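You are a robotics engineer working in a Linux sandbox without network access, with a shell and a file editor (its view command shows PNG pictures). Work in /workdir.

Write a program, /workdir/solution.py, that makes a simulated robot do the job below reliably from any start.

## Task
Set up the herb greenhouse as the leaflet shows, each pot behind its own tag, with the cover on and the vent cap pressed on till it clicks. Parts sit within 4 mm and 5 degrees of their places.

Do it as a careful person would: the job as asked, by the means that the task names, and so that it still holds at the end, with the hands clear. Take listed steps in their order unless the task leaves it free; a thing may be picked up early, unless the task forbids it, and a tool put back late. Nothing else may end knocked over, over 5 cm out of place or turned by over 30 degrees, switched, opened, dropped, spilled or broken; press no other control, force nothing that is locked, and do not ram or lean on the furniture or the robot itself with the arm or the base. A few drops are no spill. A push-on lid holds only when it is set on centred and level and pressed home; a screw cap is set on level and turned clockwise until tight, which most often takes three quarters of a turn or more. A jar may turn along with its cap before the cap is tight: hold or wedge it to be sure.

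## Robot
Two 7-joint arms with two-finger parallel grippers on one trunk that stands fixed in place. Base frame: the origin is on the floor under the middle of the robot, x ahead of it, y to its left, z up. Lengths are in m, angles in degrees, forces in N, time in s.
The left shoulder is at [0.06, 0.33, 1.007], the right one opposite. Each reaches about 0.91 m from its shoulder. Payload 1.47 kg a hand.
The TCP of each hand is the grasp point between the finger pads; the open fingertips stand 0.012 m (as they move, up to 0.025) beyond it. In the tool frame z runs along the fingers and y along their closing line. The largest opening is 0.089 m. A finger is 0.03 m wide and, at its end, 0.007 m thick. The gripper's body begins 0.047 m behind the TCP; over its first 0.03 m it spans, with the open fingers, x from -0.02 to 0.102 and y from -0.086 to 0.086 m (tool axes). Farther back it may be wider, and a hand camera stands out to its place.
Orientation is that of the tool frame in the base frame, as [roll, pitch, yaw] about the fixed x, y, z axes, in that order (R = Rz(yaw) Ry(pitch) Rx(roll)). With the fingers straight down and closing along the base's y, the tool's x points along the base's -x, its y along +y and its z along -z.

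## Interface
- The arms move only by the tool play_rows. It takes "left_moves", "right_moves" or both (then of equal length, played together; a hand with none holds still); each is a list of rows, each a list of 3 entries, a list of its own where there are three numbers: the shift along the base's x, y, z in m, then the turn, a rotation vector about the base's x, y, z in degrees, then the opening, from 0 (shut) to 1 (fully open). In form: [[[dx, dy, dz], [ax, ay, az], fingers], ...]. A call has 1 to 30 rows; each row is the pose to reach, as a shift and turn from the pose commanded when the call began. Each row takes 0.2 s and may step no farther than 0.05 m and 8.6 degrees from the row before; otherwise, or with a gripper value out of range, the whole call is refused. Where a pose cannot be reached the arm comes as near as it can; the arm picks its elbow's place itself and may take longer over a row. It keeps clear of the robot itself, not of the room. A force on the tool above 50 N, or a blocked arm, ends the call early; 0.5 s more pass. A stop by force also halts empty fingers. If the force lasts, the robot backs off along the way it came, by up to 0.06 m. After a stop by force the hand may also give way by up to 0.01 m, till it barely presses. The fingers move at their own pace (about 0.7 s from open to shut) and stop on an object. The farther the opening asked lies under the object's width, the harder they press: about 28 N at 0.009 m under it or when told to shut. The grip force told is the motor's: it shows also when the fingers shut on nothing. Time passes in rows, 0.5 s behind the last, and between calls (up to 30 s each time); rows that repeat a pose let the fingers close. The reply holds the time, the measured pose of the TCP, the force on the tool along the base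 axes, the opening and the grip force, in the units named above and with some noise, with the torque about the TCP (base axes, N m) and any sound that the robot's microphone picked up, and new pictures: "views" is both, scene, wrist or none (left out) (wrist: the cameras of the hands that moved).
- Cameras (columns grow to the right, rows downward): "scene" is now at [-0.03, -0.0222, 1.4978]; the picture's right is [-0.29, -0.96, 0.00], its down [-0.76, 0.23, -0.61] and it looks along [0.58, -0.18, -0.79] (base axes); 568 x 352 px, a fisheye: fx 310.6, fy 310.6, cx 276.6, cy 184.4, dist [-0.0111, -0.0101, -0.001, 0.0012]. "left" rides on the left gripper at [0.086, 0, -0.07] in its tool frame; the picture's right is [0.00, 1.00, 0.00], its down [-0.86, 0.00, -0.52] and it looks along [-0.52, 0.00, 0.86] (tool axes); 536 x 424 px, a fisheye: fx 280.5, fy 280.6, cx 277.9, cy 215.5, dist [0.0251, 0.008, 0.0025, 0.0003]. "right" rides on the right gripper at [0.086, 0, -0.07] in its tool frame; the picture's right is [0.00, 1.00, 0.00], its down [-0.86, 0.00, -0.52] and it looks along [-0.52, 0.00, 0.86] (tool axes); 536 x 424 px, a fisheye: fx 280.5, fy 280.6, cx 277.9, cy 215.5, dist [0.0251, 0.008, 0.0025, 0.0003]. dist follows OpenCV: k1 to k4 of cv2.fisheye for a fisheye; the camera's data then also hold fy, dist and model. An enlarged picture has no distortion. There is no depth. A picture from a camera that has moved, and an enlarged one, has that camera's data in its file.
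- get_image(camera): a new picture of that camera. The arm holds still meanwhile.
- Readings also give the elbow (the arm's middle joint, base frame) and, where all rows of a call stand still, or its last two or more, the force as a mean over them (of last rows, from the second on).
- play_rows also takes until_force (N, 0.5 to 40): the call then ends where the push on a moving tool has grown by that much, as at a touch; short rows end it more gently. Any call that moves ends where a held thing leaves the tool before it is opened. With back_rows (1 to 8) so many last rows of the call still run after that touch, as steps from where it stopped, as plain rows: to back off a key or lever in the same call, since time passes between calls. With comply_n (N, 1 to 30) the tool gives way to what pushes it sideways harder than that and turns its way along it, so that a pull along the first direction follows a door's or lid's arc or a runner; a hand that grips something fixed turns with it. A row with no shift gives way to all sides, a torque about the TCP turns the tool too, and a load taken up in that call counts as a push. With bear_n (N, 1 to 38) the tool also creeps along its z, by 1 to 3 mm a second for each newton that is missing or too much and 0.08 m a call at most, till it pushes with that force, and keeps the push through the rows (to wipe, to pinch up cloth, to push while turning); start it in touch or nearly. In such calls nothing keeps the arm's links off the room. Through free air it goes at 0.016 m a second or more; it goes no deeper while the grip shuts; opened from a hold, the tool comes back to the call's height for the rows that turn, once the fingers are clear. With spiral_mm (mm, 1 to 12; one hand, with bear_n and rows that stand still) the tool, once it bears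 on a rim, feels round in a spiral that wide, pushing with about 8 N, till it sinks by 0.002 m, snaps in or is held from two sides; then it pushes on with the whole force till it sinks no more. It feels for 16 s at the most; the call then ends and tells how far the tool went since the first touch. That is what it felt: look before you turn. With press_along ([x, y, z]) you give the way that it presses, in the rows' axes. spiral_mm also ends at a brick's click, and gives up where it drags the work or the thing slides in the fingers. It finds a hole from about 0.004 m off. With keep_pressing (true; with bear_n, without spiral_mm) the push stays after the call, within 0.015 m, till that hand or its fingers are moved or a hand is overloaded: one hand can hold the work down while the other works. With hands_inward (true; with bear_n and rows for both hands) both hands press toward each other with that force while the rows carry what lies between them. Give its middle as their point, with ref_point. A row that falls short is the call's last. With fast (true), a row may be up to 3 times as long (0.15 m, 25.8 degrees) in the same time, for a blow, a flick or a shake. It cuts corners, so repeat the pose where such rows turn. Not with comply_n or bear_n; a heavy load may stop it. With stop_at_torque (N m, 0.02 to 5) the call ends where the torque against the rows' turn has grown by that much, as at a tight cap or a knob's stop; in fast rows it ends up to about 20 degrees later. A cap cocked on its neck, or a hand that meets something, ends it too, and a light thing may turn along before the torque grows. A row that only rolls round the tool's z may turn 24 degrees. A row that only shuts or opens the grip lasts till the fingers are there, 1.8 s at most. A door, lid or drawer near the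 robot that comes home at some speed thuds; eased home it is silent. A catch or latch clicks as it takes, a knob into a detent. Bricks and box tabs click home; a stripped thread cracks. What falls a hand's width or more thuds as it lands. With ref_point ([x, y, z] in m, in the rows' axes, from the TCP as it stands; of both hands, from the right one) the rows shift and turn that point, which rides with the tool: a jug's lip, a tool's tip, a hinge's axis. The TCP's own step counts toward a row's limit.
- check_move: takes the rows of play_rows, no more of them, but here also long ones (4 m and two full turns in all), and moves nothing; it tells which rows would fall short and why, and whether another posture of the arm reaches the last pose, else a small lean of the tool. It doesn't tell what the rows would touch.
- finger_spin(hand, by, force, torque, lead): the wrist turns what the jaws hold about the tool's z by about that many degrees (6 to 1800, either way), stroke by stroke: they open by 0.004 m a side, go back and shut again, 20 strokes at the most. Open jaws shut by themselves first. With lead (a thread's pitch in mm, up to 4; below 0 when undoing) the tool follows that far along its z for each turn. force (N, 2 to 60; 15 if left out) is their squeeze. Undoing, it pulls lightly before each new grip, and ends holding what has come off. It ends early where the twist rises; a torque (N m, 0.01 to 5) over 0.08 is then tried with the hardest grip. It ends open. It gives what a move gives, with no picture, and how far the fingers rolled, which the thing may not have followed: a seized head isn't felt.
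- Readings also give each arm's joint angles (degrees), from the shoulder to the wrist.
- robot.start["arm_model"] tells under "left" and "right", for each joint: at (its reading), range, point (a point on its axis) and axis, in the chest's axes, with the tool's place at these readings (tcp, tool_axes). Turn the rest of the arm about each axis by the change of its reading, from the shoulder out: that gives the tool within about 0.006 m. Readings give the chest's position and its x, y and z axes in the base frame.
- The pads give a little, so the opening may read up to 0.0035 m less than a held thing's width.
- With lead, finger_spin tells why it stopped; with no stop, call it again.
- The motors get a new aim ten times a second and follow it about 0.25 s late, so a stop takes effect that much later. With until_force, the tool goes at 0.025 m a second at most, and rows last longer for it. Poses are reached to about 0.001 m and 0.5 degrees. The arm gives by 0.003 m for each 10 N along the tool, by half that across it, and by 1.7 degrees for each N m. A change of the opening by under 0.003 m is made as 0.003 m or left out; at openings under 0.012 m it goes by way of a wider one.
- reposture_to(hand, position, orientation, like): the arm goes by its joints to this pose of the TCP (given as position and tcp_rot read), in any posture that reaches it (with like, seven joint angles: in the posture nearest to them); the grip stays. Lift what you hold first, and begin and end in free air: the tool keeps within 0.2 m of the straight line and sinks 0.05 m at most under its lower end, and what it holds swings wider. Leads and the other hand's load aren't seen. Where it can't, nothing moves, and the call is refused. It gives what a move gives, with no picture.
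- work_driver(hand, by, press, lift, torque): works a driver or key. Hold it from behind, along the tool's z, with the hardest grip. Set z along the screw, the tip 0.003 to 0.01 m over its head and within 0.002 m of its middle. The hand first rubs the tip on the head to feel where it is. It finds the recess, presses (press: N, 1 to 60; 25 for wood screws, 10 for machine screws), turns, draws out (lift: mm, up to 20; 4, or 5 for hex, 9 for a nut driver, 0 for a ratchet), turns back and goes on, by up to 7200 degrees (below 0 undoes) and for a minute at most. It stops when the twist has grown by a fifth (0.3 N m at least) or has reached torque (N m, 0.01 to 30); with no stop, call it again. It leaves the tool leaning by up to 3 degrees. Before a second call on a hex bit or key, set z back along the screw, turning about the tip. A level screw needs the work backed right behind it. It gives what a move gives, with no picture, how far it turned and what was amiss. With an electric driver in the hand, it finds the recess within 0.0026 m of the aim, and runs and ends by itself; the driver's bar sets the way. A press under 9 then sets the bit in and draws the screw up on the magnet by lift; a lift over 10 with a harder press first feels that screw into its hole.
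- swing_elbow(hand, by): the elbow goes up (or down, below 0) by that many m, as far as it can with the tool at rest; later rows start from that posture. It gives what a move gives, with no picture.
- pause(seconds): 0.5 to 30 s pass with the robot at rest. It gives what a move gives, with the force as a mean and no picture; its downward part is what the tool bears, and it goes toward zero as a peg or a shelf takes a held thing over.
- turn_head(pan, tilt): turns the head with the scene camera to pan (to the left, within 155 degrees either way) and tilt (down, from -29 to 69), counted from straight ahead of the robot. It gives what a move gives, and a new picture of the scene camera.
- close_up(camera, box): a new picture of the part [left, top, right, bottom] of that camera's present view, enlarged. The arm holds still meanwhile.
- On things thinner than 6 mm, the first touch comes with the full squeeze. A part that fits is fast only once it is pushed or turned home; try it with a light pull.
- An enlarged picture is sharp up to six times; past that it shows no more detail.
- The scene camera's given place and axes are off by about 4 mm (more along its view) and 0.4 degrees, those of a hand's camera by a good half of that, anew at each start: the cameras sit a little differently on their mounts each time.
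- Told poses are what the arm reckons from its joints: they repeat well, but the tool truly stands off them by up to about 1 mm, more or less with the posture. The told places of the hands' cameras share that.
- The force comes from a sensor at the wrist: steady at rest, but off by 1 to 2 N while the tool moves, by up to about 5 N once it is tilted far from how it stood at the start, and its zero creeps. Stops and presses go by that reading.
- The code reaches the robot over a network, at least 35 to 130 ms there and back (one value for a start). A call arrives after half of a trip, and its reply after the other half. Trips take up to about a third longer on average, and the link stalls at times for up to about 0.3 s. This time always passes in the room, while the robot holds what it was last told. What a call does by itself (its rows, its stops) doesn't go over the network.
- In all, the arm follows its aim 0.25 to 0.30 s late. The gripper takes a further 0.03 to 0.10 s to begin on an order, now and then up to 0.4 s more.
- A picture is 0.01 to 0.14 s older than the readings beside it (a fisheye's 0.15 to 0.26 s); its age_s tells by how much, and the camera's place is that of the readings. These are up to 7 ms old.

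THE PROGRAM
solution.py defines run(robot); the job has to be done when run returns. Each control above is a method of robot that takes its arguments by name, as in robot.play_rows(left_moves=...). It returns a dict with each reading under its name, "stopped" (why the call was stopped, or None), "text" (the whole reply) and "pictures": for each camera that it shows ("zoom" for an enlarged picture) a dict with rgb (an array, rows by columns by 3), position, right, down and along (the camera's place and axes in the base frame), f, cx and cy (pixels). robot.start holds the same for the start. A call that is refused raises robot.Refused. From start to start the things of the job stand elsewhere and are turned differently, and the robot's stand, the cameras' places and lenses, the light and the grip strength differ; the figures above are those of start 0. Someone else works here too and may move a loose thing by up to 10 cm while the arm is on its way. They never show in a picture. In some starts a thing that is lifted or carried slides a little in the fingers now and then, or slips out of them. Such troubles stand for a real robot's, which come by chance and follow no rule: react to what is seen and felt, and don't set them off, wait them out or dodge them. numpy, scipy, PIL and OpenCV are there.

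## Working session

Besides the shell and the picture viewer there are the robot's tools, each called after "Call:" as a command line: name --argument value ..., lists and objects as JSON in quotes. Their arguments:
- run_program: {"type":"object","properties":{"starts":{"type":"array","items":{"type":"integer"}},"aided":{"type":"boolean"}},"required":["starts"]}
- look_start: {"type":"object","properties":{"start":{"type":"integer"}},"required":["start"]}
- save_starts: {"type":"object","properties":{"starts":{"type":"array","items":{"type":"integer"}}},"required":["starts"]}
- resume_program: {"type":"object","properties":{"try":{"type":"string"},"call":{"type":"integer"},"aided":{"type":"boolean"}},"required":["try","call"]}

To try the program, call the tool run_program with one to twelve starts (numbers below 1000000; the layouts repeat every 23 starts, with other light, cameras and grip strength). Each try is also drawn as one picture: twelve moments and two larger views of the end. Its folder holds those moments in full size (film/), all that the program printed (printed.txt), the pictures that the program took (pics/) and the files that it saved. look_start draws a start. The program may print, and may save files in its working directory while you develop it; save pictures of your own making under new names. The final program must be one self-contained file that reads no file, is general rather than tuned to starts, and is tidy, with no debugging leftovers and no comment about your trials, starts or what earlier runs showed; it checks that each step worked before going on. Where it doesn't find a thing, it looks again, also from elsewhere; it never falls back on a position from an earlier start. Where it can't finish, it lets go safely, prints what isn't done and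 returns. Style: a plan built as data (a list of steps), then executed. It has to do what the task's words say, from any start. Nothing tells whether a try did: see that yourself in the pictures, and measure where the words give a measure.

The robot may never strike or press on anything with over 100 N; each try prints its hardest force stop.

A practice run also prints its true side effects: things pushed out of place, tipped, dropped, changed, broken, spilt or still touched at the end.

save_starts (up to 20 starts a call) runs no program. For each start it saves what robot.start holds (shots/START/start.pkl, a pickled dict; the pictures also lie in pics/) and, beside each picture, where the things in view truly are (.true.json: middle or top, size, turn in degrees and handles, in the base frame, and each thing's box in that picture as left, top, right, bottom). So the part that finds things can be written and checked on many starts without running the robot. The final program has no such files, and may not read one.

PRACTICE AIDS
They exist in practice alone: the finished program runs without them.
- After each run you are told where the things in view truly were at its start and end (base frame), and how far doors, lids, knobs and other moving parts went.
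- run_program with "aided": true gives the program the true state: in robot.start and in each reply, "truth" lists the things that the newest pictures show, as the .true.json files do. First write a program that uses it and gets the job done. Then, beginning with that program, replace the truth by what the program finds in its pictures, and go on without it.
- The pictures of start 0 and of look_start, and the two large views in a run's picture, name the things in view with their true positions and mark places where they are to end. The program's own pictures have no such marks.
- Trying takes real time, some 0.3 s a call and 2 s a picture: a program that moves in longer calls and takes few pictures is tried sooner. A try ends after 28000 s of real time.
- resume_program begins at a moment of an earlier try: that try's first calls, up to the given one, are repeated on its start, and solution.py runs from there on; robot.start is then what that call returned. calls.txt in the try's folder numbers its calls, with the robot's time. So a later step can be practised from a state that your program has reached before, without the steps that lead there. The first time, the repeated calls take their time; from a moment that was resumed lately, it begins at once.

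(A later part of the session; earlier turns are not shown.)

```bash
cd /workdir && cat src/a_head.py src/b_geom.py src/d_view.py src/e_fit.py
```

```text
"""Sets up the herb greenhouse: deck, pots, tags, cover and vent cap.

Lengths are in m and angles in degrees. A pose is a 4 x 4 matrix in the base frame.
"""
from collections import namedtuple
from contextlib import suppress
from copy import copy
from itertools import product

import cv2
import numpy as np
from numpy.linalg import inv, norm
from numpy.random import default_rng
from scipy.spatial import ConvexHull
from scipy.spatial.transform import Rotation


class Trouble(Exception):
    """Something did not go as meant; the step may be tried again."""


# ---------------------------------------------------------------- geometry

UP = np.array([0.0, 0.0, 1.0])


def unit(vectors):
    return vectors / np.maximum(norm(vectors, axis=-1, keepdims=True), 1e-12)


def dot(a, b):
    return np.sum(a * b, axis=-1, keepdims=True)


def pose_of(position=(0, 0, 0), rotation=np.eye(3)):
    pose = np.eye(4)
    pose[:3, :3], pose[:3, 3] = rotation, position
    return pose


def turn(vector):
    return Rotation.from_rotvec(vector, degrees=True).as_matrix()


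def turn_vector(rotation):
    return Rotation.from_matrix(rotation).as_rotvec(degrees=True)


def upright(position, yaw=0.0):
    return pose_of(position, turn(yaw * UP))


def place(pose, points):
    """Points of a pose's frame in the base frame; for a stack of poses, a stack of them."""
    turned = np.asarray(points, float) @ np.swapaxes(pose[..., :3, :3], -1, -2)
    return turned + (pose[:3, 3] if pose.ndim == 2 else pose[:, None, :3, 3])


def shifted(pose, shift):
    return pose_of(pose[:3, 3] + shift, pose[:3, :3])


def nudged(pose, step, pivot=(0, 0, 0)):
    """The pose shifted by step[:3] and turned by step[3:] about a point of its own frame."""
    rotation = turn(step[3:]) @ pose[:3, :3]
    return pose_of(place(pose, pivot) + step[:3] - rotation @ pivot, rotation)


def between(start, goal):
    """The step that nudges start to goal."""
    return np.append(goal[:3, 3] - start[:3, 3], turn_vector(goal[:3, :3] @ start[:3, :3].T))


def heading(vector):
    return float(np.degrees(np.arctan2(vector[1], vector[0])))


def yaw_of(pose):
    return heading(pose[:3, 0])


def tilt_of(pose):
    return float(np.degrees(np.arccos(np.clip(pose[2, 2], -1, 1))))


def nearest(angle, to, period):
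    return to + (angle - to + period / 2) % period - period / 2


def apart(a, b):
    """Level distance between two poses."""
    return float(norm(a[:2, 3] - b[:2, 3]))


def circle(radius, z, x=0.0, y=0.0, count=36):
    a = np.linspace(0, 2 * np.pi, count, endpoint=False)
    return np.stack([x + radius * np.cos(a), y + radius * np.sin(a), np.full(count, z)], 1)


def box(xs, ys, zs):
    return np.array([(x, y, z) for x in xs for y in ys for z in zs], float)


def rectangle(length, width, z, x=0.0, y=0.0):
    return box((x - length / 2, x + length / 2), (y - width / 2, y + width / 2), (z,))


def cylinder(radius, low, high):
    return np.vstack([circle(radius, low), circle(radius, high)])


def rounded(length, width, radius, heights):
    return np.vstack([circle(radius, z, x, y, 12) for z in heights
                      for x, y, _ in rectangle(length - 2 * radius, width - 2 * radius, 0)])


def skin(solids, spacing):
    """Points all over the faces of convex bodies."""
    patches = []
    for body in solids:
        for face in body[ConvexHull(body).simplices]:
            steps = np.linspace(0, 1, int(norm(face - np.roll(face, 1, 0), axis=1).max() / spacing) + 2)
            patches.append(np.array([(a, b, 1 - a - b) for a in steps for b in steps if a + b < 1.0001]) @ face)
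    points = np.vstack(list(solids) + patches)
    kept = np.unique(np.round(points / spacing), axis=0, return_index=True)[1]
    return points[np.union1d(kept, [points.argmin(0), points.argmax(0)])]


class Relief:
    """A map of how high things stand over the table, each widened by a margin."""

    CELL, CORNER, SIZE = 0.002, (0.1, -1.0), (550, 1000)

    def __init__(self, bodies, floor, margin=0.0):
        top = np.full(self.SIZE, floor, np.float32)
        for body in sorted(bodies, key=lambda body: body[:, 2].max()):
            corners = np.int32(16 * (body[:, :2] - self.CORNER)[:, ::-1] / self.CELL)
            cv2.fillConvexPoly(top, cv2.convexHull(corners), max(floor, body[:, 2].max()), shift=4)
        self.top = cv2.dilate(top, cv2.getStructuringElement(cv2.MORPH_ELLIPSE, (2 * int(margin / self.CELL) + 1,) * 2))

    def under(self, points):
        cells = np.clip(np.rint((points[..., :2] - self.CORNER) / self.CELL), 0, np.subtract(self.SIZE, 1)).astype(int)
        return self.top[cells[..., 0], cells[..., 1]]

    def gap(self, points):
        """How far a body's points could sink before one of them touches."""
        return (points[..., 2] - self.under(points)).min(-1)

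# ---------------------------------------------------------------- pictures

class View:
    """A picture, its camera's pose, and the convex bodies that hide parts of it."""

    def __init__(self, picture, pose=None, blockers=()):
        self.rgb = np.asarray(picture["rgb"], np.float32)
        axes = np.array([picture["right"], picture["down"], picture["along"]], float).T
        self.pose = pose_of(picture["position"], axes) if pose is None else pose
        self.focal = np.array([picture["f"], picture.get("fy", picture["f"])], float)
        self.middle = np.array([picture["cx"], picture["cy"]], float)
        self.dist = picture["dist"] if picture.get("model") == "fisheye" else None
        self.from_afar = pose is None
        self.blockers = list(blockers)
        self.fields = {}

    def past(self, bodies):
        """The same view with more bodies in the way."""
        other = copy(self)
        other.blockers = self.blockers + list(bodies)
        return other

    def flat(self, points):
        """Points on the camera's unit plane."""
        local = (np.asarray(points, float) - self.pose[:3, 3]) @ self.pose[:3, :3]
        return local[..., :2] / np.maximum(local[..., 2:], 1e-4)

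    def project(self, points):
        flat = self.flat(points)
        if self.dist is not None:
            radius = np.maximum(norm(flat, axis=-1, keepdims=True), 1e-9)
            angle = np.arctan(radius)
            flat = flat * angle * (1 + sum(k * angle ** (2 * i + 2) for i, k in enumerate(self.dist))) / radius
        return flat * self.focal + self.middle

    def slid(self, pose, level):
        """A pose moved along the line of sight to a height."""
        ray = (pose - self.pose)[:3, 3]
        return shifted(pose, ray * (level - pose[2, 3]) / ray[2])

    def pixel_size(self, point):
        return float(norm(point - self.pose[:3, 3]) / self.focal[0])

    def hull(self, points):
        """Indices of the points that make a convex body's outline, clockwise in the picture."""
        return cv2.convexHull((1000 * self.flat(points)).astype(np.float32), returnPoints=False)[:, 0]

    def covered(self, points, body, margin=0.0):
        """Which points lie within the outline of a convex body, widened by margin pixels."""
        corners = self.flat(body[self.hull(body)])
        sides = np.roll(corners, -1, 0) - corners
        outward = sides[:, ::-1] * (1, -1) / np.maximum(norm(sides, axis=1, keepdims=True), 1e-12)
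        beyond = self.flat(points) @ outward.T - (corners * outward).sum(1)
        return beyond.max(-1) * self.focal[0] < margin

    def shows(self, points, margin=3.0):
        pixels = self.project(points)
        seen = ((pixels > margin) & (pixels < np.array(self.rgb.shape[1::-1]) - 1 - margin)).all(-1)
        for body in self.blockers:
            seen &= ~self.covered(points, body, margin)
        return seen

    def field(self, name):
        if name not in self.fields:
            self.fields[name] = FIELDS[name](cv2.GaussianBlur(self.rgb, (0, 0), 0.8)).astype(np.float32)
        return self.fields[name]


def sample(image, pixels):
    pixels = np.asarray(pixels, np.float32)
    grid = pixels.reshape(-1, pixels.shape[-2], 2)
    values = cv2.remap(image, grid[..., 0], grid[..., 1], cv2.INTER_LINEAR, borderMode=cv2.BORDER_REPLICATE)
    return values.reshape(pixels.shape[:-1] + image.shape[2:])


def share(rgb, weights):
    """A mix of the colour channels, relative to the brightness."""
    return rgb @ np.array(weights, np.float32) / (rgb.mean(-1) + 25)


FIELDS = {
    "bright": lambda rgb: rgb.max(-1) / 150,
    "light": lambda rgb: rgb.mean(-1) / 150,
    "dark": lambda rgb: -rgb.max(-1) / 150,
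    "white": lambda rgb: rgb.min(-1) / 120,
    "not white": lambda rgb: -rgb.min(-1) / 120,
    "grey": lambda rgb: share(rgb, (-1.5, 0, 1.5)) - rgb.mean(-1) / 200,
    "green": lambda rgb: share(rgb, (-1, 1, 0)),
    "red": lambda rgb: share(rgb, (1.5, -2.7, 1.2)),
    "yellow": lambda rgb: share(rgb, (-1.5, 3, -1.5)),
    "blue": lambda rgb: share(rgb, (-0.7, 0, 0.7)),
}


# Each tint's red and blue, less its green, relative to the brightness.
PAINTS = {"red": (0.5, -0.27), "yellow": (0.15, -0.48), "green": (-0.28, -0.3), "blue": (-0.08, 0.2)}
TINTS = {**PAINTS, "wood": (0.18, -0.23), "pale": (0.02, -0.04)}


def has_tint(rgb, name):
    chroma = np.stack([share(rgb, (1, -1, 0)), share(rgb, (0, -1, 1))], -1)
    return norm(chroma[..., None, :] - list(TINTS.values()), axis=-1).argmin(-1) == list(TINTS).index(name)

# ---------------------------------------------------------------- fitting outlines to pictures

# A convex body, or with chain an open clockwise line, inside which the named field is higher.
Outline = namedtuple("Outline", "field points chain behind", defaults=(False, ()))
Fit = namedtuple("Fit", "pose support seen")


def trace(view, pose, outline, margin=2.5):
    """Points along the visible part of an outline, in the thing's frame, and their outward normals."""
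    corners = outline.points
    if not outline.chain:
        order = view.hull(place(pose, corners))
        corners = corners[np.append(order, order[0])]
    run = np.append(0, np.cumsum(norm(np.diff(view.project(place(pose, corners)), axis=0), axis=1)))
    count = int(np.clip(run[-1] / 2.5, 4, 160))
    at = (np.arange(count) + 0.5) * run[-1] / count
    points, ahead = (np.stack([np.interp(s, run, c) for c in corners.T], 1) for s in (at, at + 0.05))
    world = place(pose, points)
    along = view.project(place(pose, ahead)) - view.project(world)
    normals = along[:, ::-1] * (1, -1) / np.maximum(norm(along, axis=1, keepdims=True), 1e-9)
    seen = view.shows(world, margin)
    for body in outline.behind:
        seen &= ~view.covered(world, place(pose, body), margin)
    return points[seen], normals[seen], count


def find_edges(field, pixels, normals, reach):
    """Where the field falls most steeply along each normal: offsets in pixels, and the falls."""
    steps = np.arange(-np.ceil(reach) - 1.5, np.ceil(reach) + 1.6, 0.5)
    profiles = sample(field, pixels[:, None] + normals[:, None] * steps[:, None])
    falls, steps = profiles[:, :-4] - profiles[:, 4:], steps[2:-2]
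    peaks = (falls[:, 1:-1] >= falls[:, :-2]) & (falls[:, 1:-1] >= falls[:, 2:])
    liking = falls[:, 1:-1] * peaks * (1 - 0.5 * (steps[1:-1] / steps[-1]) ** 2)
    best, rows = liking.argmax(1) + 1, np.arange(len(pixels))
    before, fall, after = (falls[rows, best + k] for k in (-1, 0, 1))
    fine = np.clip(0.5 * (before - after) / np.minimum(before - 2 * fall + after, -1e-9), -1, 1)
    return steps[best] + 0.5 * fine, np.where(liking.max(1) > 0, fall, 0.0)


def fit(views, pose, outlines, spread, reaches, pivot=(0, 0, 0)):
    """Moves a thing's pose till its outlines lie on the pictures' edges.

    spread tells how far each of the six coordinates may be off; reaches are the search distances of
    the passes. support is the share of the visible outline that found an edge, seen the visible share.
    """
    units = np.diag(np.asarray(spread, float))[np.flatnonzero(spread)]
    state = np.zeros(len(units))
    for reach in reaches:
        now = nudged(pose, state @ units, pivot)
        probes = [nudged(pose, state @ units + 0.01 * unit, pivot) for unit in units]
        tables = []
        for view in views:
            window = max(1.5, reach / view.pixel_size(place(now, pivot)))
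            for outline in outlines:
                points, normals, count = trace(view, now, outline)
                if len(points):
                    pixels = view.project(place(now, points))
                    slopes = [((view.project(place(p, points)) - pixels) * normals).sum(1) / 0.01 for p in probes]
                    tables.append(np.column_stack([*find_edges(view.field(outline.field), pixels, normals, window),
                                                   np.tile((window, 1 / count), (len(points), 1)), *slopes]))
        if not tables:
            return Fit(pose, 0.0, 0.0)
        table = np.vstack(tables)
        (offsets, falls, windows, shares), slopes = table[:, :4].T, table[:, 4:]
        trust = np.clip((falls - 0.015) / 0.06, 0, 1)
        step = np.zeros(len(units))
        for tightness in (1, 1, 2, 2, 4, 4):
            misses = offsets - slopes @ step
            weights = trust / (1 + (misses / np.maximum(windows / tightness, 0.6)) ** 2) ** 2
            normal = slopes.T @ (slopes * weights[:, None]) + np.eye(len(units))
            step = np.linalg.solve(normal, slopes.T @ (weights * offsets) - state)
        state = state + step
    found = (trust > 0.3) & (np.abs(offsets - slopes @ step) < np.maximum(1.0, windows / 2))
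    return Fit(nudged(pose, state @ units, pivot), np.average(found, weights=shares),
               shares.sum() / len(views) / len(outlines))


def painted(view, pose, outlines, colour):
    """The share of a thing's outline that has its colour just inside."""
    hits = [np.zeros(0)]
    for outline in outlines:
        points, normals, _ = trace(view, pose, outline)
        if outline.field == colour and len(points):
            inside = view.project(place(pose, points)) - normals * 0.0015 / view.pixel_size(pose[:3, 3])
            hits.append(has_tint(sample(view.rgb, inside), colour))
    return np.concatenate(hits).sum() / max(1, len(np.concatenate(hits)))


def ripple(view, ring, count):
    """The wave of dark spots, count of them, round a ring of points: its strength and its phase."""
    values = sample(view.field("bright"), view.project(ring))
    return -np.fft.rfft(values)[count] / max(values.sum(), 1e-6)


def slope_map(image):
    return np.dstack(np.gradient(cv2.GaussianBlur(image, (0, 0), 1.2)))


def sweep(view, outlines, poses, radius, cell, count):
    """The poses that match the picture's edges best when slid level by up to radius, with their scores."""
    eye, middle = view.pose[:3, 3], poses[0][:3, 3]
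    level = np.mean([place(poses[0], outline.points)[:, 2].mean() for outline in outlines])
    shadows = [[(eye + (p - eye) * (level - eye[2]) / (p[:, 2:] - eye[2]) - middle)[:, :2] / cell
                for p in (place(pose, outline.points) for outline in outlines)] for pose in poses]
    half, slide = int(max(np.abs(s).max() for group in shadows for s in group)) + 5, int(radius / cell)
    steps = np.arange(-half - slide, half + slide + 1) * cell
    grid = np.dstack(np.meshgrid(middle[0] + steps, middle[1] + steps) + (np.full((len(steps),) * 2, level),))
    pixels, seen = view.project(grid), view.shows(grid, 4.0)[..., None]
    blur = max(0.3, 0.5 * cell / view.pixel_size(middle))
    slopes = {}
    for name in {outline.field for outline in outlines}:
        slope = slope_map(sample(cv2.GaussianBlur(view.field(name), (0, 0), blur), pixels))
        slopes[name] = (seen * slope / (norm(slope, axis=2, keepdims=True) + 0.015)).astype(np.float32)
    scores = []
    for group in shadows:
        score, weight = 0, 0
        for name, slope in slopes.items():
            mask = np.zeros((2 * half + 1,) * 2, np.float32)
            for outline, shadow in zip(outlines, group):
                if outline.field == name:
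                    cv2.fillConvexPoly(mask, cv2.convexHull(np.int32(16 * (shadow + half))), 1.0, shift=4)
            pattern = slope_map(mask)
            score = score + cv2.matchTemplate(slope, pattern, cv2.TM_CCORR)
            weight += norm(pattern, axis=2).sum()
        scores.append(score / weight)
    best, which = np.max(scores, 0), np.argmax(scores, 0)
    rows, columns = np.nonzero(best >= cv2.dilate(best, np.ones((7, 7))))
    peaks = sorted(zip(best[rows, columns], rows, columns), reverse=True)[:count]
    return [(score, shifted(poses[which[r, c]], cell * np.array([c - slide, r - slide, 0]))) for score, r, c in peaks]
```

```bash
cd /workdir && cat src/f_parts.py src/g_arm.py
```

```text
# ---------------------------------------------------------------- the parts
# Each part's frame has z up and its origin in the middle of its underside (the deck's: of its top face).
# x runs from front to back when the part is in place; the long sides and the tags' faces run along y.

HERBS = {"basil": "red", "chives": "blue", "sage": "yellow"}
TABLE, BOARD, RAILS = 0.74, 0.010, 0.012
TROUGH_SIZE, TROUGH_WALL = (0.120, 0.280, 0.062), 0.0045
DECK_SIZE, DECK_SEAT = (0.106, 0.266, 0.003), 0.0537
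BAYS, HOLE_X, HOLE_RADIUS = (0.078, 0.0, -0.078), 0.014, 0.0243
SLOT_X, SOCKET_TOP = -0.0362, 0.0125
POT_RADIUS, POT_HEIGHT, POT_COLLAR, POT_DEPTH, PLANT_TOP = 0.027, 0.054, 0.042, 0.040, 0.078
TAG_WIDTH, TAG_HEIGHT, TAG_NECK, STEM_WIDTH, TAG_THICKNESS = 0.0356, 0.050, 0.024, 0.0115, 0.003
COVER_SIZE, ROOF, NECK_RADIUS, NECK_TOP = (0.105, 0.265, 0.077), 0.0755, 0.014, 0.097
CAP_RADIUS, CAP_HEIGHT, CAP_DEPTH = 0.0185, 0.014, 0.007
VENT_RING, VENT_RADIUS = 0.009, 0.002

ROUND, EITHER_WAY = range(0, 360, 15), (0, 180)
TO_AND_FRO = np.array([(x, 0, 0) for x in (0, 0, -1, 1, -2, 2, -3, 3)])
ALL_ROUND = np.array([(0, 0, 0)] * 2 + [way * axis for axis in (*np.eye(3), *2 * np.eye(3)[:2]) for way in (1, -1)])

# A way to lie: the poses over a table at z = 0, the outlines to search for, and those for a close look.
# A part in a steady rest is level, on one of the supports that it may have at first.
Rest = namedtuple("Rest", "poses outlines close steady")
# solids: convex bodies. spins: the turns about z that leave it alike. cell: the step of a search.
# supports: the heights on which it may stand. stable: the pitches in which it can be laid down.
# held, seated: what shows of it in these states. holder: what stays behind when it is taken.
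# vents: how many holes tell its top from an underside of the same shape. clear: one can see through it.
Shape = namedtuple("Shape", "solids colour spins cell supports stable rests held seated holder vents clear",
                   defaults=[(), 0, False])
# The jaws close on point along one of the axes, and reach past it by depth. pitches: the least, the best
# and the largest lean of the fingers against the part's z when it is set on its seat. askew: how far it
# is turned about its z when it is let go, to topple into the pose that is meant.
Hold = namedtuple("Hold", "point axes depth width opening release pitches askew", defaults=[(), (0,)])
# The part is looked at from standoff (nearer, higher) and at the heights over its seat, where mark shows
# the seat. At brink, just over its guide, it is lined up to within leeway (x, y, yaw). It is lowered to sink,
# or up to drop higher where the hand needs room, and must come down to within slack. tries: where to try,
# in units of leeway. Under the height entry it is in its guide already.
Setting = namedtuple("Setting", "standoff heights mark brink leeway sink drop slack tries entry",
                     defaults=[ALL_ROUND, 0])


def laid(solids, level, yaw, pitch=0, roll=0):
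    """The pose in which a part, so turned, has its middle over the origin and its lowest point on level."""
    rotation = Rotation.from_euler("ZXY", (yaw, roll, pitch), degrees=True).as_matrix()
    points = np.vstack(solids) @ rotation.T
    return pose_of((*-(points.min(0) + points.max(0))[:2] / 2, level - points[:, 2].min()), rotation)


def rests(solids, outlines, levels, yaws, leans=((0, 0),), close=None, steady=False):
    return [Rest([laid(solids, level, yaw, *lean) for yaw in yaws], outlines, close or outlines, steady)
            for level in levels for lean in leans]


def sides(turns):
    return [turn(side * UP)[:, 1] for side in turns]


def make_trough():
    x, y, z = np.multiply(TROUGH_SIZE, (0.5, 0.5, 1))
    walls = [box((s * x, s * (x - TROUGH_WALL)), (-y, y), (0, z)) for s in (1, -1)]
    walls += [box((-x, x), (s * y, s * (y - TROUGH_WALL)), (0, z)) for s in (1, -1)]
    outlines = [Outline("green", rounded(2 * x, 2 * y, 0.006, (0.002, z - 0.001)))]
    ways = rests(walls, outlines, [0], range(-90, 90, 5), steady=True)
    return Part("trough", Shape(walls, None, EITHER_WAY, 0.004, [0], (), ways, (), outlines))


def make_deck(trough):
    raised = [box((-0.018, 0.018), (y - 0.002, y + 0.002), (0, 0.027)) for y in (-0.118, 0.118)]
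    raised += [box((SLOT_X - 0.006, SLOT_X + 0.006), (y - 0.0125, y + 0.0125), (0, SOCKET_TOP)) for y in BAYS]
    plate = np.vstack([rectangle(*DECK_SIZE[:2], z) for z in (0.0, -DECK_SIZE[2])])
    solids = [plate] + raised
    holes = [Outline("not white", circle(HOLE_RADIUS, 0, HOLE_X, y), behind=raised) for y in BAYS]
    slots = [Outline("dark", rectangle(0.004, 0.013, SOCKET_TOP, SLOT_X, y)) for y in BAYS]
    outlines = holes + slots + [Outline("white", plate[:4], behind=raised)]
    ways = rests(solids, outlines, (BOARD + RAILS, BOARD / 2), range(0, 360, 5), steady=True)
    ways += rests(solids, outlines, (0.005, 0.045), range(0, 360, 6), [(0, 0), (25, 0), (-25, 0), (0, 15), (0, -15)])
    ways += rests(solids, outlines, [0.005], range(0, 360, 6), [(50, 0), (-50, 0)])
    shape = Shape(solids, None, [0], 0.003, (0, BOARD, BOARD + RAILS), (), ways, outlines, holes + slots)
    hold = Hold((SLOT_X, 0, 0.0067), sides(EITHER_WAY), 0.0057, 0.024, 0.040, 0.036, (8, 25, 45))
    setting = Setting((0.04, 0.05), (0.025,), (), 0.015, (0.0007, 0.0006, 0.3), -0.006, 0.001, 0.003)
    return Part("deck", shape, [hold], setting, trough, DECK_SEAT * UP)


def make_pot(herb, deck):
    colour = HERBS[herb]
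    collar = cylinder(POT_RADIUS, POT_COLLAR, POT_HEIGHT)
    cone = np.vstack([circle(0.0235, POT_COLLAR), circle(0.017, 0.0)])
    body = np.vstack([collar, circle(0.017, 0.0)])
    soil = Outline("dark", circle(POT_RADIUS - 0.0025, POT_HEIGHT))
    standing, hanging = [soil, Outline(colour, body)], [soil, Outline(colour, collar)]
    lying = [Outline(colour, collar, behind=[cone]), Outline(colour, cone, behind=[collar])]
    ways = rests([body], standing, [BOARD / 2], [0], steady=True)
    ways += rests([body], hanging, [DECK_SEAT - POT_DEPTH], [0]) + rests([body], standing, [DECK_SEAT], [0])
    ways += rests([body], lying, (0.005, 0.03, 0.055), ROUND, [(77, 0)])
    ways += rests([body], standing, (0.005, 0.035), range(0, 360, 30), [(25, 0), (50, 0)])
    shape = Shape([body, cylinder(0.014, POT_HEIGHT, PLANT_TOP)], colour, ROUND, 0.002, (0, BOARD), (0, 77), ways,
                  standing, hanging)
    hold = Hold((0, 0, 0.048), sides(ROUND), 0.011, 2 * POT_RADIUS, 0.074, 0.061, (0, 25, 65))
    setting = Setting((0.04, 0.09), (0.05,), [Outline("not white", circle(HOLE_RADIUS, POT_DEPTH))],
                      0.046, (0.002, 0.002, 0), 0.001, 0.02, 0.008)
    return Part(herb + " pot", shape, [hold], setting, deck, (HOLE_X, 0, -POT_DEPTH))


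def make_tag(herb, deck):
    colour, half, stem = HERBS[herb], TAG_WIDTH / 2, STEM_WIDTH / 2
    profiles = ([(half, TAG_NECK), (half, TAG_HEIGHT - 0.0033), (half - 0.001, TAG_HEIGHT - 0.001),
                 (half - 0.0033, TAG_HEIGHT)], [(0.003, 0.0), (stem, 0.005), (stem, TAG_NECK)])
    solids = [np.vstack([box((-TAG_THICKNESS / 2, TAG_THICKNESS / 2), (-y, y), (z,)) for y, z in profile])
              for profile in profiles]
    head, foot = (Outline(colour, body, behind=[other]) for body, other in (solids, solids[::-1]))
    ways = rests(solids, [head], [BOARD], range(-90, 90, 15), steady=True)
    ways += rests(solids, [head], [DECK_SEAT + SOCKET_TOP - TAG_NECK], range(-90, 90, 15))
    ways += rests(solids, [head, foot], (0.005, 0.03, 0.055), ROUND,
                  [(90, 0), (55, 0), (125, 0), (20, 0), (160, 0), (90, 40), (90, -40), (0, 90)])
    shape = Shape(solids, colour, EITHER_WAY, 0.002, [BOARD], [90], ways, [head, foot], [head],
                  holder=[box((-0.008, 0.008), (-0.012, 0.012), (0, 0.026))])
    holds = [Hold((0, 0, 0.040), sides(EITHER_WAY), 0.013, TAG_WIDTH, 0.050, 0.044, (0, 22, 66)),
             Hold((0, 0, 0.012), sides(EITHER_WAY), 0.003, STEM_WIDTH, 0.024, 0.024),
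             Hold((0, 0, TAG_HEIGHT / 2), [UP, -UP], 0.003, TAG_HEIGHT, 0.062, 0.062),
             Hold((0, 0, 0.041), sides((90, 270)), 0.002, TAG_THICKNESS, 0.024, 0.04, askew=(70, -70))]
    setting = Setting((0.0, 0.07), (0.036, 0.028), [Outline("dark", rectangle(0.004, 0.013, TAG_NECK))],
                      0.026, (0.0005, 0.001, 0), -0.003, 0.009, 0.003, TO_AND_FRO, 0.019)
    return Part(herb + " tag", shape, holds, setting, deck, (SLOT_X, 0, SOCKET_TOP - TAG_NECK))


def make_cover(trough):
    """The clear walls look grey; through the roof, their lower edge frames a lighter patch."""
    length, width = COVER_SIZE[0] - 0.004, COVER_SIZE[1] - 0.004
    solids = [np.vstack([rectangle(*COVER_SIZE[:2], z) for z in (0, COVER_SIZE[2])]),
              cylinder(NECK_RADIUS, COVER_SIZE[2], NECK_TOP)]
    vent = Outline("dark", circle(0.011, NECK_TOP))
    walls = [Outline("grey", rounded(length, width, 0.003, (0.0, COVER_SIZE[2] - 0.001))), vent]
    ways = rests(solids, walls, [BOARD / 2], range(-90, 90, 5), close=[vent], steady=True)
    ways += rests(solids, walls, (0.005, 0.06), range(0, 360, 6), [(0, 0), (20, 0), (0, 12)], close=[vent])
    shape = Shape(solids, None, EITHER_WAY, 0.003, (0, BOARD), (), ways,
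                  [Outline("light", rectangle(length, width, 0.0015)), vent], [vent], clear=True)
    hold = Hold((0, 0, COVER_SIZE[2] + 0.010), sides(ROUND), 0.007, 2 * NECK_RADIUS, 0.05, 0.05, (8, 26, 45))
    setting = Setting((0.0, 0.065), (0.06,), (), 0.013, (0.001, 0.001, 0.4), -0.006, 0.001, 0.0028)
    return Part("cover", shape, [hold], setting, trough, DECK_SEAT * UP)


def make_cap(cover):
    solids = [cylinder(CAP_RADIUS, 0, CAP_HEIGHT)]
    top = [Outline("green", circle(CAP_RADIUS - 0.0002, CAP_HEIGHT - 0.001))]
    whole = [Outline("green", cylinder(CAP_RADIUS - 0.0002, 0.0005, CAP_HEIGHT - 0.001))]
    levels = (0.005, 0.03, DECK_SEAT + COVER_SIZE[2])
    ways = rests(solids, top, [BOARD / 2], [0], steady=True)
    ways += rests(solids, whole, levels, [0]) + rests(solids, whole, levels, ROUND, [(30, 0), (90, 0)])
    shape = Shape(solids, "green", ROUND, 0.002, (0, BOARD), (0, 90), ways, whole, top, vents=8)
    hold = Hold((0, 0, 0.007), sides(ROUND), 0.0055, 2 * CAP_RADIUS, 0.06, 0.05, (0, 20, 65))
    setting = Setting((0.04, 0.017), (0.013,), [Outline("dark", circle(0.011, CAP_DEPTH))],
                      0.010, (0.0008, 0.0008, 0), -0.003, 0.001, 0.003)
    return Part("cap", shape, [hold], setting, cover, (NECK_TOP - CAP_DEPTH) * UP)


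class Part:
    def __init__(self, name, shape, holds=(), setting=None, base=None, seat=(0, 0, 0)):
        self.name, self.shape, self.holds, self.setting = name, shape, holds, setting
        self.base, self.seat = base, pose_of(seat)
        self.skin = skin(shape.solids, 0.03 * norm(np.ptp(np.vstack(shape.solids), axis=0)))
        self.centre = (self.skin.min(0) + self.skin.max(0)) / 2
        self.radius = norm(self.skin - self.centre, axis=1).max()
        self.pose = self.first_pose = None
        self.rest, self.views = None, []
        self.placed, self.upset, self.height_known = base is None, False, False

    def solids(self):
        return [place(self.pose, body) for body in self.shape.solids]

    def middle(self):
        return place(self.pose, self.centre)

    def lowest(self, pose):
        return place(pose, self.skin)[..., 2].min(-1)

    def top(self, way):
        """Where a finger bears on it to draw it along: on top, a little behind where it is held."""
        points = place(self.pose, self.skin)
        spot = place(self.pose, self.holds[0].point) - 0.16 * self.holds[0].width * unit(way)
        return np.append(spot[:2], points[norm((points - spot)[:, :2], axis=1) < 0.005, 2].max(initial=spot[2]))

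    def spread(self, shift, tilt, yaw):
        """How far off each coordinate of its pose may be; an upright round part has no yaw to find."""
        yaw = yaw if tilt or self.shape.spins is not ROUND else 0
        return [shift, shift, 0 if self.height_known else shift, tilt, tilt, yaw]

    def flipped(self, pose):
        return pose @ nudged(np.eye(4), np.array([0, 0, 0, 180, 0, 0]), self.centre)

    def alike(self, pose, flips=False):
        """Of the poses in which it would look the same, the one nearest to the last."""
        poses = [one @ upright((0, 0, 0), spin) for one in (pose, self.flipped(pose))[:1 + flips]
                 for spin in self.shape.spins]
        return min(poses, key=lambda one: norm((one - self.pose)[:3, :3]))

    def seat_pose(self):
        return self.base.pose @ self.seat

    def height(self):
        """How high it is over its seat."""
        return (self.pose - self.seat_pose())[2, 3]

    def vent_holes(self, view, pose):
        """How strongly its ring of vent holes shows in a view, and their outlines."""
        count = self.shape.vents
        wave = ripple(view, place(pose, circle(VENT_RING, CAP_HEIGHT, count=64)), count)
        middles = circle(VENT_RING, 0, count=count) @ turn(np.angle(wave, deg=True) / count * UP)
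        return abs(wave), [Outline("dark", circle(VENT_RADIUS, CAP_HEIGHT, x, y, 12)) for x, y, _ in middles]


def make_parts():
    """All parts by name. The bay of each pot and tag is filled in from the leaflet."""
    trough = make_trough()
    deck, cover = make_deck(trough), make_cover(trough)
    herbs = [make(herb, deck) for make in (make_pot, make_tag) for herb in HERBS]
    return {part.name: part for part in (trough, deck, *herbs, cover, make_cap(cover))}


def paper_corners(view):
    """The corners of the largest sheet of paper in a view, the lower ones first and the left of each pair first."""
    rgb = cv2.GaussianBlur(view.rgb, (0, 0), 1.0)
    paper = has_tint(rgb, "pale") & (rgb.min(-1) > 0.6 * np.percentile(rgb.min(-1), 95))
    patches = cv2.findContours(cv2.erode(np.uint8(paper), np.ones((5, 5))), cv2.RETR_EXTERNAL, cv2.CHAIN_APPROX_NONE)[0]
    if not patches:
        raise Trouble("the leaflet is nowhere to be seen")
    border = max(patches, key=cv2.contourArea)[:, 0]
    return border[(border @ [(-1, 1, -1, 1), (1, 1, -1, -1)]).argmax(0)]


def leaning_sheet(view, corners, table):
    """Level strips that follow a sheet which stands on the table."""
    eye = view.pose[:3, 3]
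    rays = np.column_stack([(corners - view.middle) / view.focal, np.ones(4)]) @ view.pose[:3, :3].T
    foot = eye + rays[:2] * (table - eye[2]) / rays[:2, 2:]
    top = eye + rays[2:] * (np.linalg.pinv(rays[2:].T * (1, -1)) @ (foot[0] - foot[1]))[:, None]
    edges = np.linspace(foot, top, 12)
    return [np.vstack(pair) for pair in zip(edges, edges[1:])]


def herbs_on_leaflet(view, corners):
    """The herbs from left to right as the leaflet's largest drawing of the pots has them."""
    rgb = cv2.GaussianBlur(view.rgb, (0, 0), 1.0)
    sheet = cv2.fillConvexPoly(np.zeros(rgb.shape[:2], np.float32), cv2.convexHull(corners), 1.0)
    width = int(np.ptp(corners[:, 0])) + 1
    masks = [cv2.GaussianBlur(sheet * has_tint(rgb, colour), (0, 0), width / 100) for colour in HERBS.values()]
    group = cv2.minMaxLoc(np.prod([cv2.GaussianBlur(mask, (0, 0), width / 25) for mask in masks], axis=0))[3]
    near = cv2.circle(np.zeros_like(sheet), group, width // 10, 1.0, cv2.FILLED)
    spots = {herb: cv2.minMaxLoc(near * (1.5 * mask - 0.5 * sum(masks)))[3] for herb, mask in zip(HERBS, masks)}
    herbs = sorted(spots, key=spots.get)
    steps = np.diff([spots[herb] for herb in herbs], axis=0) / width
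    if (steps[:, 0] < 0.02).any() or (np.abs(steps) > 0.09).any():
        raise Trouble("the leaflet can't be made out")
    return herbs


# ---------------------------------------------------------------- the arms

FULL_OPENING, FINGER_HALF_WIDTH = 0.0888, 0.015
UPPER_ARM, FOREARM, WRIST_OFFSET, HAND_LENGTH = 0.2977, 0.351, 0.076, 0.2468
ELBOW_UP, TRIMS = (0, 20, 0, 90, 0, 50, 0), 4
CAMERA_MOUNT = pose_of((0.0857, 0.0, -0.0703), turn((0, -31.15, 0)) @ turn((0, 0, 90)))
FINGER_SKIN = skin([box((-0.015, 0.015), (0, 0.007), (-0.006, 0)), box((-0.015, 0.015), (0, 0.011), (-0.04, -0.006))], 0.005)
FINGER_SKIN = np.vstack([FINGER_SKIN, skin([box((-0.018, 0.018), (0, 0.03), (-0.075, -0.034))], 0.012)])
PALM_SKIN = np.vstack([skin([box((-0.02, 0.102), (-0.086, 0.086), (-0.077, -0.047))], 0.018),
                       skin([box((-0.05, 0.11), (-0.07, 0.07), (-0.25, -0.077))], 0.035)])
# The straight edges of an open finger as the hand's camera sees them, in the tool frame.
FINGER_EDGES = np.array([
    [[12.0, -69.8, -45.4], [12.0, -62.1, -37.7]], [[15.0, -53.0, -29.0], [15.0, -52.9, -11.9]],
    [[15.0, -51.9, -2.4], [15.0, -51.9, 10.3]], [[15.0, -51.0, 10.25], [15.0, -47.2, 10.25]],
    [[9.4, -44.3, 10.2], [-10.5, -44.3, 10.15]], [[-14.2, -44.3, 7.5], [-14.2, -44.3, -22.6]]]) / 1000


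def lean(azimuth, tilt, roll=0.0):
    """Tool axes with the fingers down, leaning by tilt toward azimuth, and the camera on that side."""
    return Rotation.from_euler("ZXY", (azimuth, roll, -tilt), degrees=True).as_matrix() * (1, -1, -1)


def lean_of(tool):
    azimuth, roll, pitch = Rotation.from_matrix(tool[:3, :3] * (1, -1, -1)).as_euler("ZXY", degrees=True)
    return np.array([azimuth, -pitch, roll])


def finger_length(width):
    """How far the fingertips stand beyond the TCP at an opening."""
    return float(np.sqrt(0.055 ** 2 - (width / 2 - 0.009) ** 2) - 0.030)


def pinch(point, width, depth, azimuth, tilt, roll=0.0, off=0.0):
    """The tool pose that has the fingertips' low corner depth under point.

    At point's height, it lies off the middle of the pads by that share of their breadth.
    """
    level, axes = lean(azimuth, 0, roll), lean(azimuth, tilt, roll)
    way, slope = (1 if tilt >= 0 else -1), np.tan(np.radians(abs(tilt) + 0.01))
    behind = depth * slope
    ahead = min(depth / slope, 2 * FINGER_HALF_WIDTH * np.hypot(1, slope) - behind)
    corner = point + level @ (way * (behind - ahead) / 2 + off * (behind + ahead), 0, depth)
    return pose_of(corner - axes @ (-way * FINGER_HALF_WIDTH, 0, finger_length(width)), axes)


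def hand_points(*widths):
    """Points all over the hand, with the fingers at each of the widths, in the tool frame."""
    finger = np.vstack([FINGER_SKIN + (0, width / 2, finger_length(width)) for width in widths])
    return np.vstack([finger, finger * (1, -1, 1), PALM_SKIN])


def close_up(robot, camera, wide, points):
    """A picture of the part of a wide view that holds the points, enlarged where that is possible."""
    pixels = wide.project(points)
    size = np.array(wide.rgb.shape[1::-1])
    half = int(max(np.ptp(pixels, axis=0).max() / 2, 46))
    if half > 0.4 * size[1]:
        return robot.get_image(camera=camera)["pictures"][camera]
    middle = np.clip((pixels.min(0) + pixels.max(0)) / 2, half, size - half).astype(int)
    return robot.close_up(camera=camera, box=np.append(middle - half, middle + half).tolist())["pictures"]["zoom"]


class Arm:
    def __init__(self, robot, side):
        self.robot, self.side = robot, side
        self.shoulder = np.add(robot.start["chest position"], robot.start["arm_model"][side]["point"][1])
        self.home = pose_of((0.45, 1.6 * self.shoulder[1], 1.05), lean(0, 10))
        self.lens = View(robot.start["pictures"][side])
        self.mount, self.mount_support = CAMERA_MOUNT, 0.0
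        self.load = self.hold = self.held = None
        self.stuck = False
        self.read(robot.start)
        self.aim, self.opening = self.pose, self.width

    def read(self, reply):
        axes = Rotation.from_euler("xyz", reply[self.side + "_tcp_rot"], degrees=True).as_matrix()
        self.pose = pose_of(reply[self.side + "_position"], axes)
        self.width, self.joints = reply[self.side + "_width"], reply[self.side + "_joint angles"]
        self.force = np.array(reply.get(self.side + "_mean force", reply[self.side + "_wrist_force"]))
        if self.load:
            self.load.pose = self.pose @ self.held
        return reply

    def strain(self, tool):
        """How awkward a pose, or each of a stack, is with the elbow up: 0 if easy, over 1 if hardly reached."""
        along = tool[..., :3, 2]
        flange, elbow = tool[..., :3, 3] - HAND_LENGTH * along, self.shoulder
        for _ in range(3):
            side = unit(elbow - flange - dot(elbow - flange, along) * along)
            wrist = flange + WRIST_OFFSET * side
            reach, line = norm(wrist - self.shoulder, axis=-1, keepdims=True), unit(wrist - self.shoulder)
            run = np.clip((reach ** 2 + UPPER_ARM ** 2 - FOREARM ** 2) / (2 * reach), -UPPER_ARM, UPPER_ARM)
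            elbow = self.shoulder + run * line + np.sqrt(UPPER_ARM ** 2 - run ** 2) * unit(UP - line[..., 2:] * line)
        bend, twist = np.degrees(np.arccos(np.clip([dot(unit(wrist - elbow), along), -dot(side, tool[..., :3, 0])], -1, 1)))
        excess = [(reach - 0.6) / 0.04, (reach - 0.63) / 0.008, (0.35 - reach) / 0.05, (38 - bend) / 20,
                  (twist - 80) / 110, (twist - 140) / 15, (TABLE + 0.12 - wrist[..., 2:]) / 0.04]
        return (np.maximum(excess, 0) ** 2).sum(0)[..., 0]

    def effort(self, tool):
        """The strain of coming down to a pose."""
        return np.maximum(self.strain(tool), self.strain(pose_of(0.07 * UP) @ tool))

    def contorted(self):
        """Whether the arm has been stopped, or its wrist is nearly straight or has flipped over."""
        return self.stuck or self.joints[5] < 12 or abs(self.joints[4]) > 70

    def posture(self, tool):
        """A pose's position and lean, with the azimuth counted the way that the wrist can turn."""
        azimuth, tilt, roll = lean_of(tool)
        return np.array([*tool[:3, 3], nearest(azimuth, heading(tool[:3, 3] - self.shoulder), 360), tilt, roll])

    def send(self, steps, **options):
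        fingers = float(np.clip(self.opening / FULL_OPENING, 0, 1))
        rows = [[step[:3].tolist(), step[3:].tolist(), fingers] for step in steps]
        return self.read(self.robot.play_rows(**{self.side + "_moves": rows}, **options))

    def play(self, poses, **options):
        """Plays one call's poses and tells whether it ended at a touch that was asked for."""
        stopped = self.send([between(self.aim, pose) for pose in poses], **options)["stopped"] or ""
        miss = between(poses[-1], self.pose)
        arrived = not stopped and norm(miss[:3]) < 0.0015 and norm(miss[3:]) < 1
        self.aim = nudged(poses[-1], 0.3 * miss) if arrived else self.pose
        if self.load and ("left the tool" in stopped or self.width < self.hold.width / 3):
            part, self.load = self.load, None
            raise Trouble(f"the {part.name} slipped out of the fingers")
        if "as much as was asked" in stopped:
            return True
        if stopped or norm(miss[:3]) > 0.008 or norm(miss[3:]) > 4:
            self.stuck = True
            raise Trouble(f"the {self.side} arm fell short of its aim ({stopped or 'out of reach'})")
        return False

    def move(self, *path, step=0.045, settle=2, **options):
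        """Goes along straight lines through the path's poses, easing in and out; True after a touch."""
        path = (self.aim,) + path
        legs = [between(a, b) for a, b in zip(path, path[1:])]
        marks = np.cumsum([0] + [max(norm(leg[:3]) / step, norm(leg[3:]) / 7.5, 1e-6) for leg in legs])
        rows = np.arange(1, int(marks[-1]) + 4)
        pace = np.cumsum(np.minimum(3, np.minimum(rows, rows[::-1])))
        poses = []
        for at in np.interp(pace / pace[-1] * marks[-1], marks, range(len(marks))):
            leg = min(int(at), len(legs) - 1)
            poses.append(nudged(path[leg], (at - leg) * legs[leg]))
        poses += [path[-1]] * settle
        return any(self.play(call, **options) for call in np.array_split(poses, (len(poses) + 29) // 30))

    def trim(self, goal, leeway):
        """Makes up for small misses till all of the load is within leeway (x, y) of where goal has it."""
        points = place(self.held, self.load.skin)
        for _ in range(TRIMS):
            if (np.abs(place(goal, points) - place(self.pose, points))[:, :2] > leeway).any():
                self.play([nudged(self.aim, 0.5 * between(self.pose, goal))] * 2)

    def rise(self, height):
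        self.move(shifted(self.aim, height * UP), step=0.02, settle=1)

    def grip(self, opening):
        self.opening = opening
        self.play([self.aim] * 2)

    def go_home(self):
        angles = Rotation.from_matrix(self.home[:3, :3]).as_euler("xyz", degrees=True)
        self.read(self.robot.reposture_to(hand=self.side, position=self.home[:3, 3].tolist(),
                                          orientation=angles.tolist(), like=list(ELBOW_UP)))
        self.aim, self.stuck = self.pose, False

    def look(self, points=None):
        """The hand camera's view, enlarged round the points if there are any."""
        self.lens.pose = self.pose @ self.mount
        if points is None:
            picture = self.robot.get_image(camera=self.side)["pictures"][self.side]
        else:
            picture = close_up(self.robot, self.side, self.lens, points)
        half, tip = self.width / 2, finger_length(self.width) - 0.0015
        bodies = [box((-0.03, 0.035), (-0.05, 0.05), (-0.08, -0.047))]
        for s in (1, -1):
            bodies.append(box((-FINGER_HALF_WIDTH, FINGER_HALF_WIDTH), (s * half, s * (half + 0.009)), (-0.05, tip)))
            bodies.append(box((-0.018, 0.018), (s * (half + 0.006), s * (half + 0.03)), (-0.06, tip - 0.034)))
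        return View(picture, self.pose @ self.mount, [place(self.pose, body) for body in bodies])

    def calibrate(self, view):
        """Finds how the camera sits on the hand from where a wide view has the open fingers."""
        bare = copy(view)
        bare.blockers = []
        edges = [Outline("dark", e, True) for edge in FINGER_EDGES for e in (edge, edge[::-1] * (1, -1, 1))]
        found = fit([bare], self.pose, edges, [0.004] * 3 + [0.2] * 3, (0.005, 0.002, 0.001, 0.0005))
        if found.support > self.mount_support:
            self.mount, self.mount_support = inv(found.pose) @ view.pose, found.support
            view.pose = self.pose @ self.mount
```

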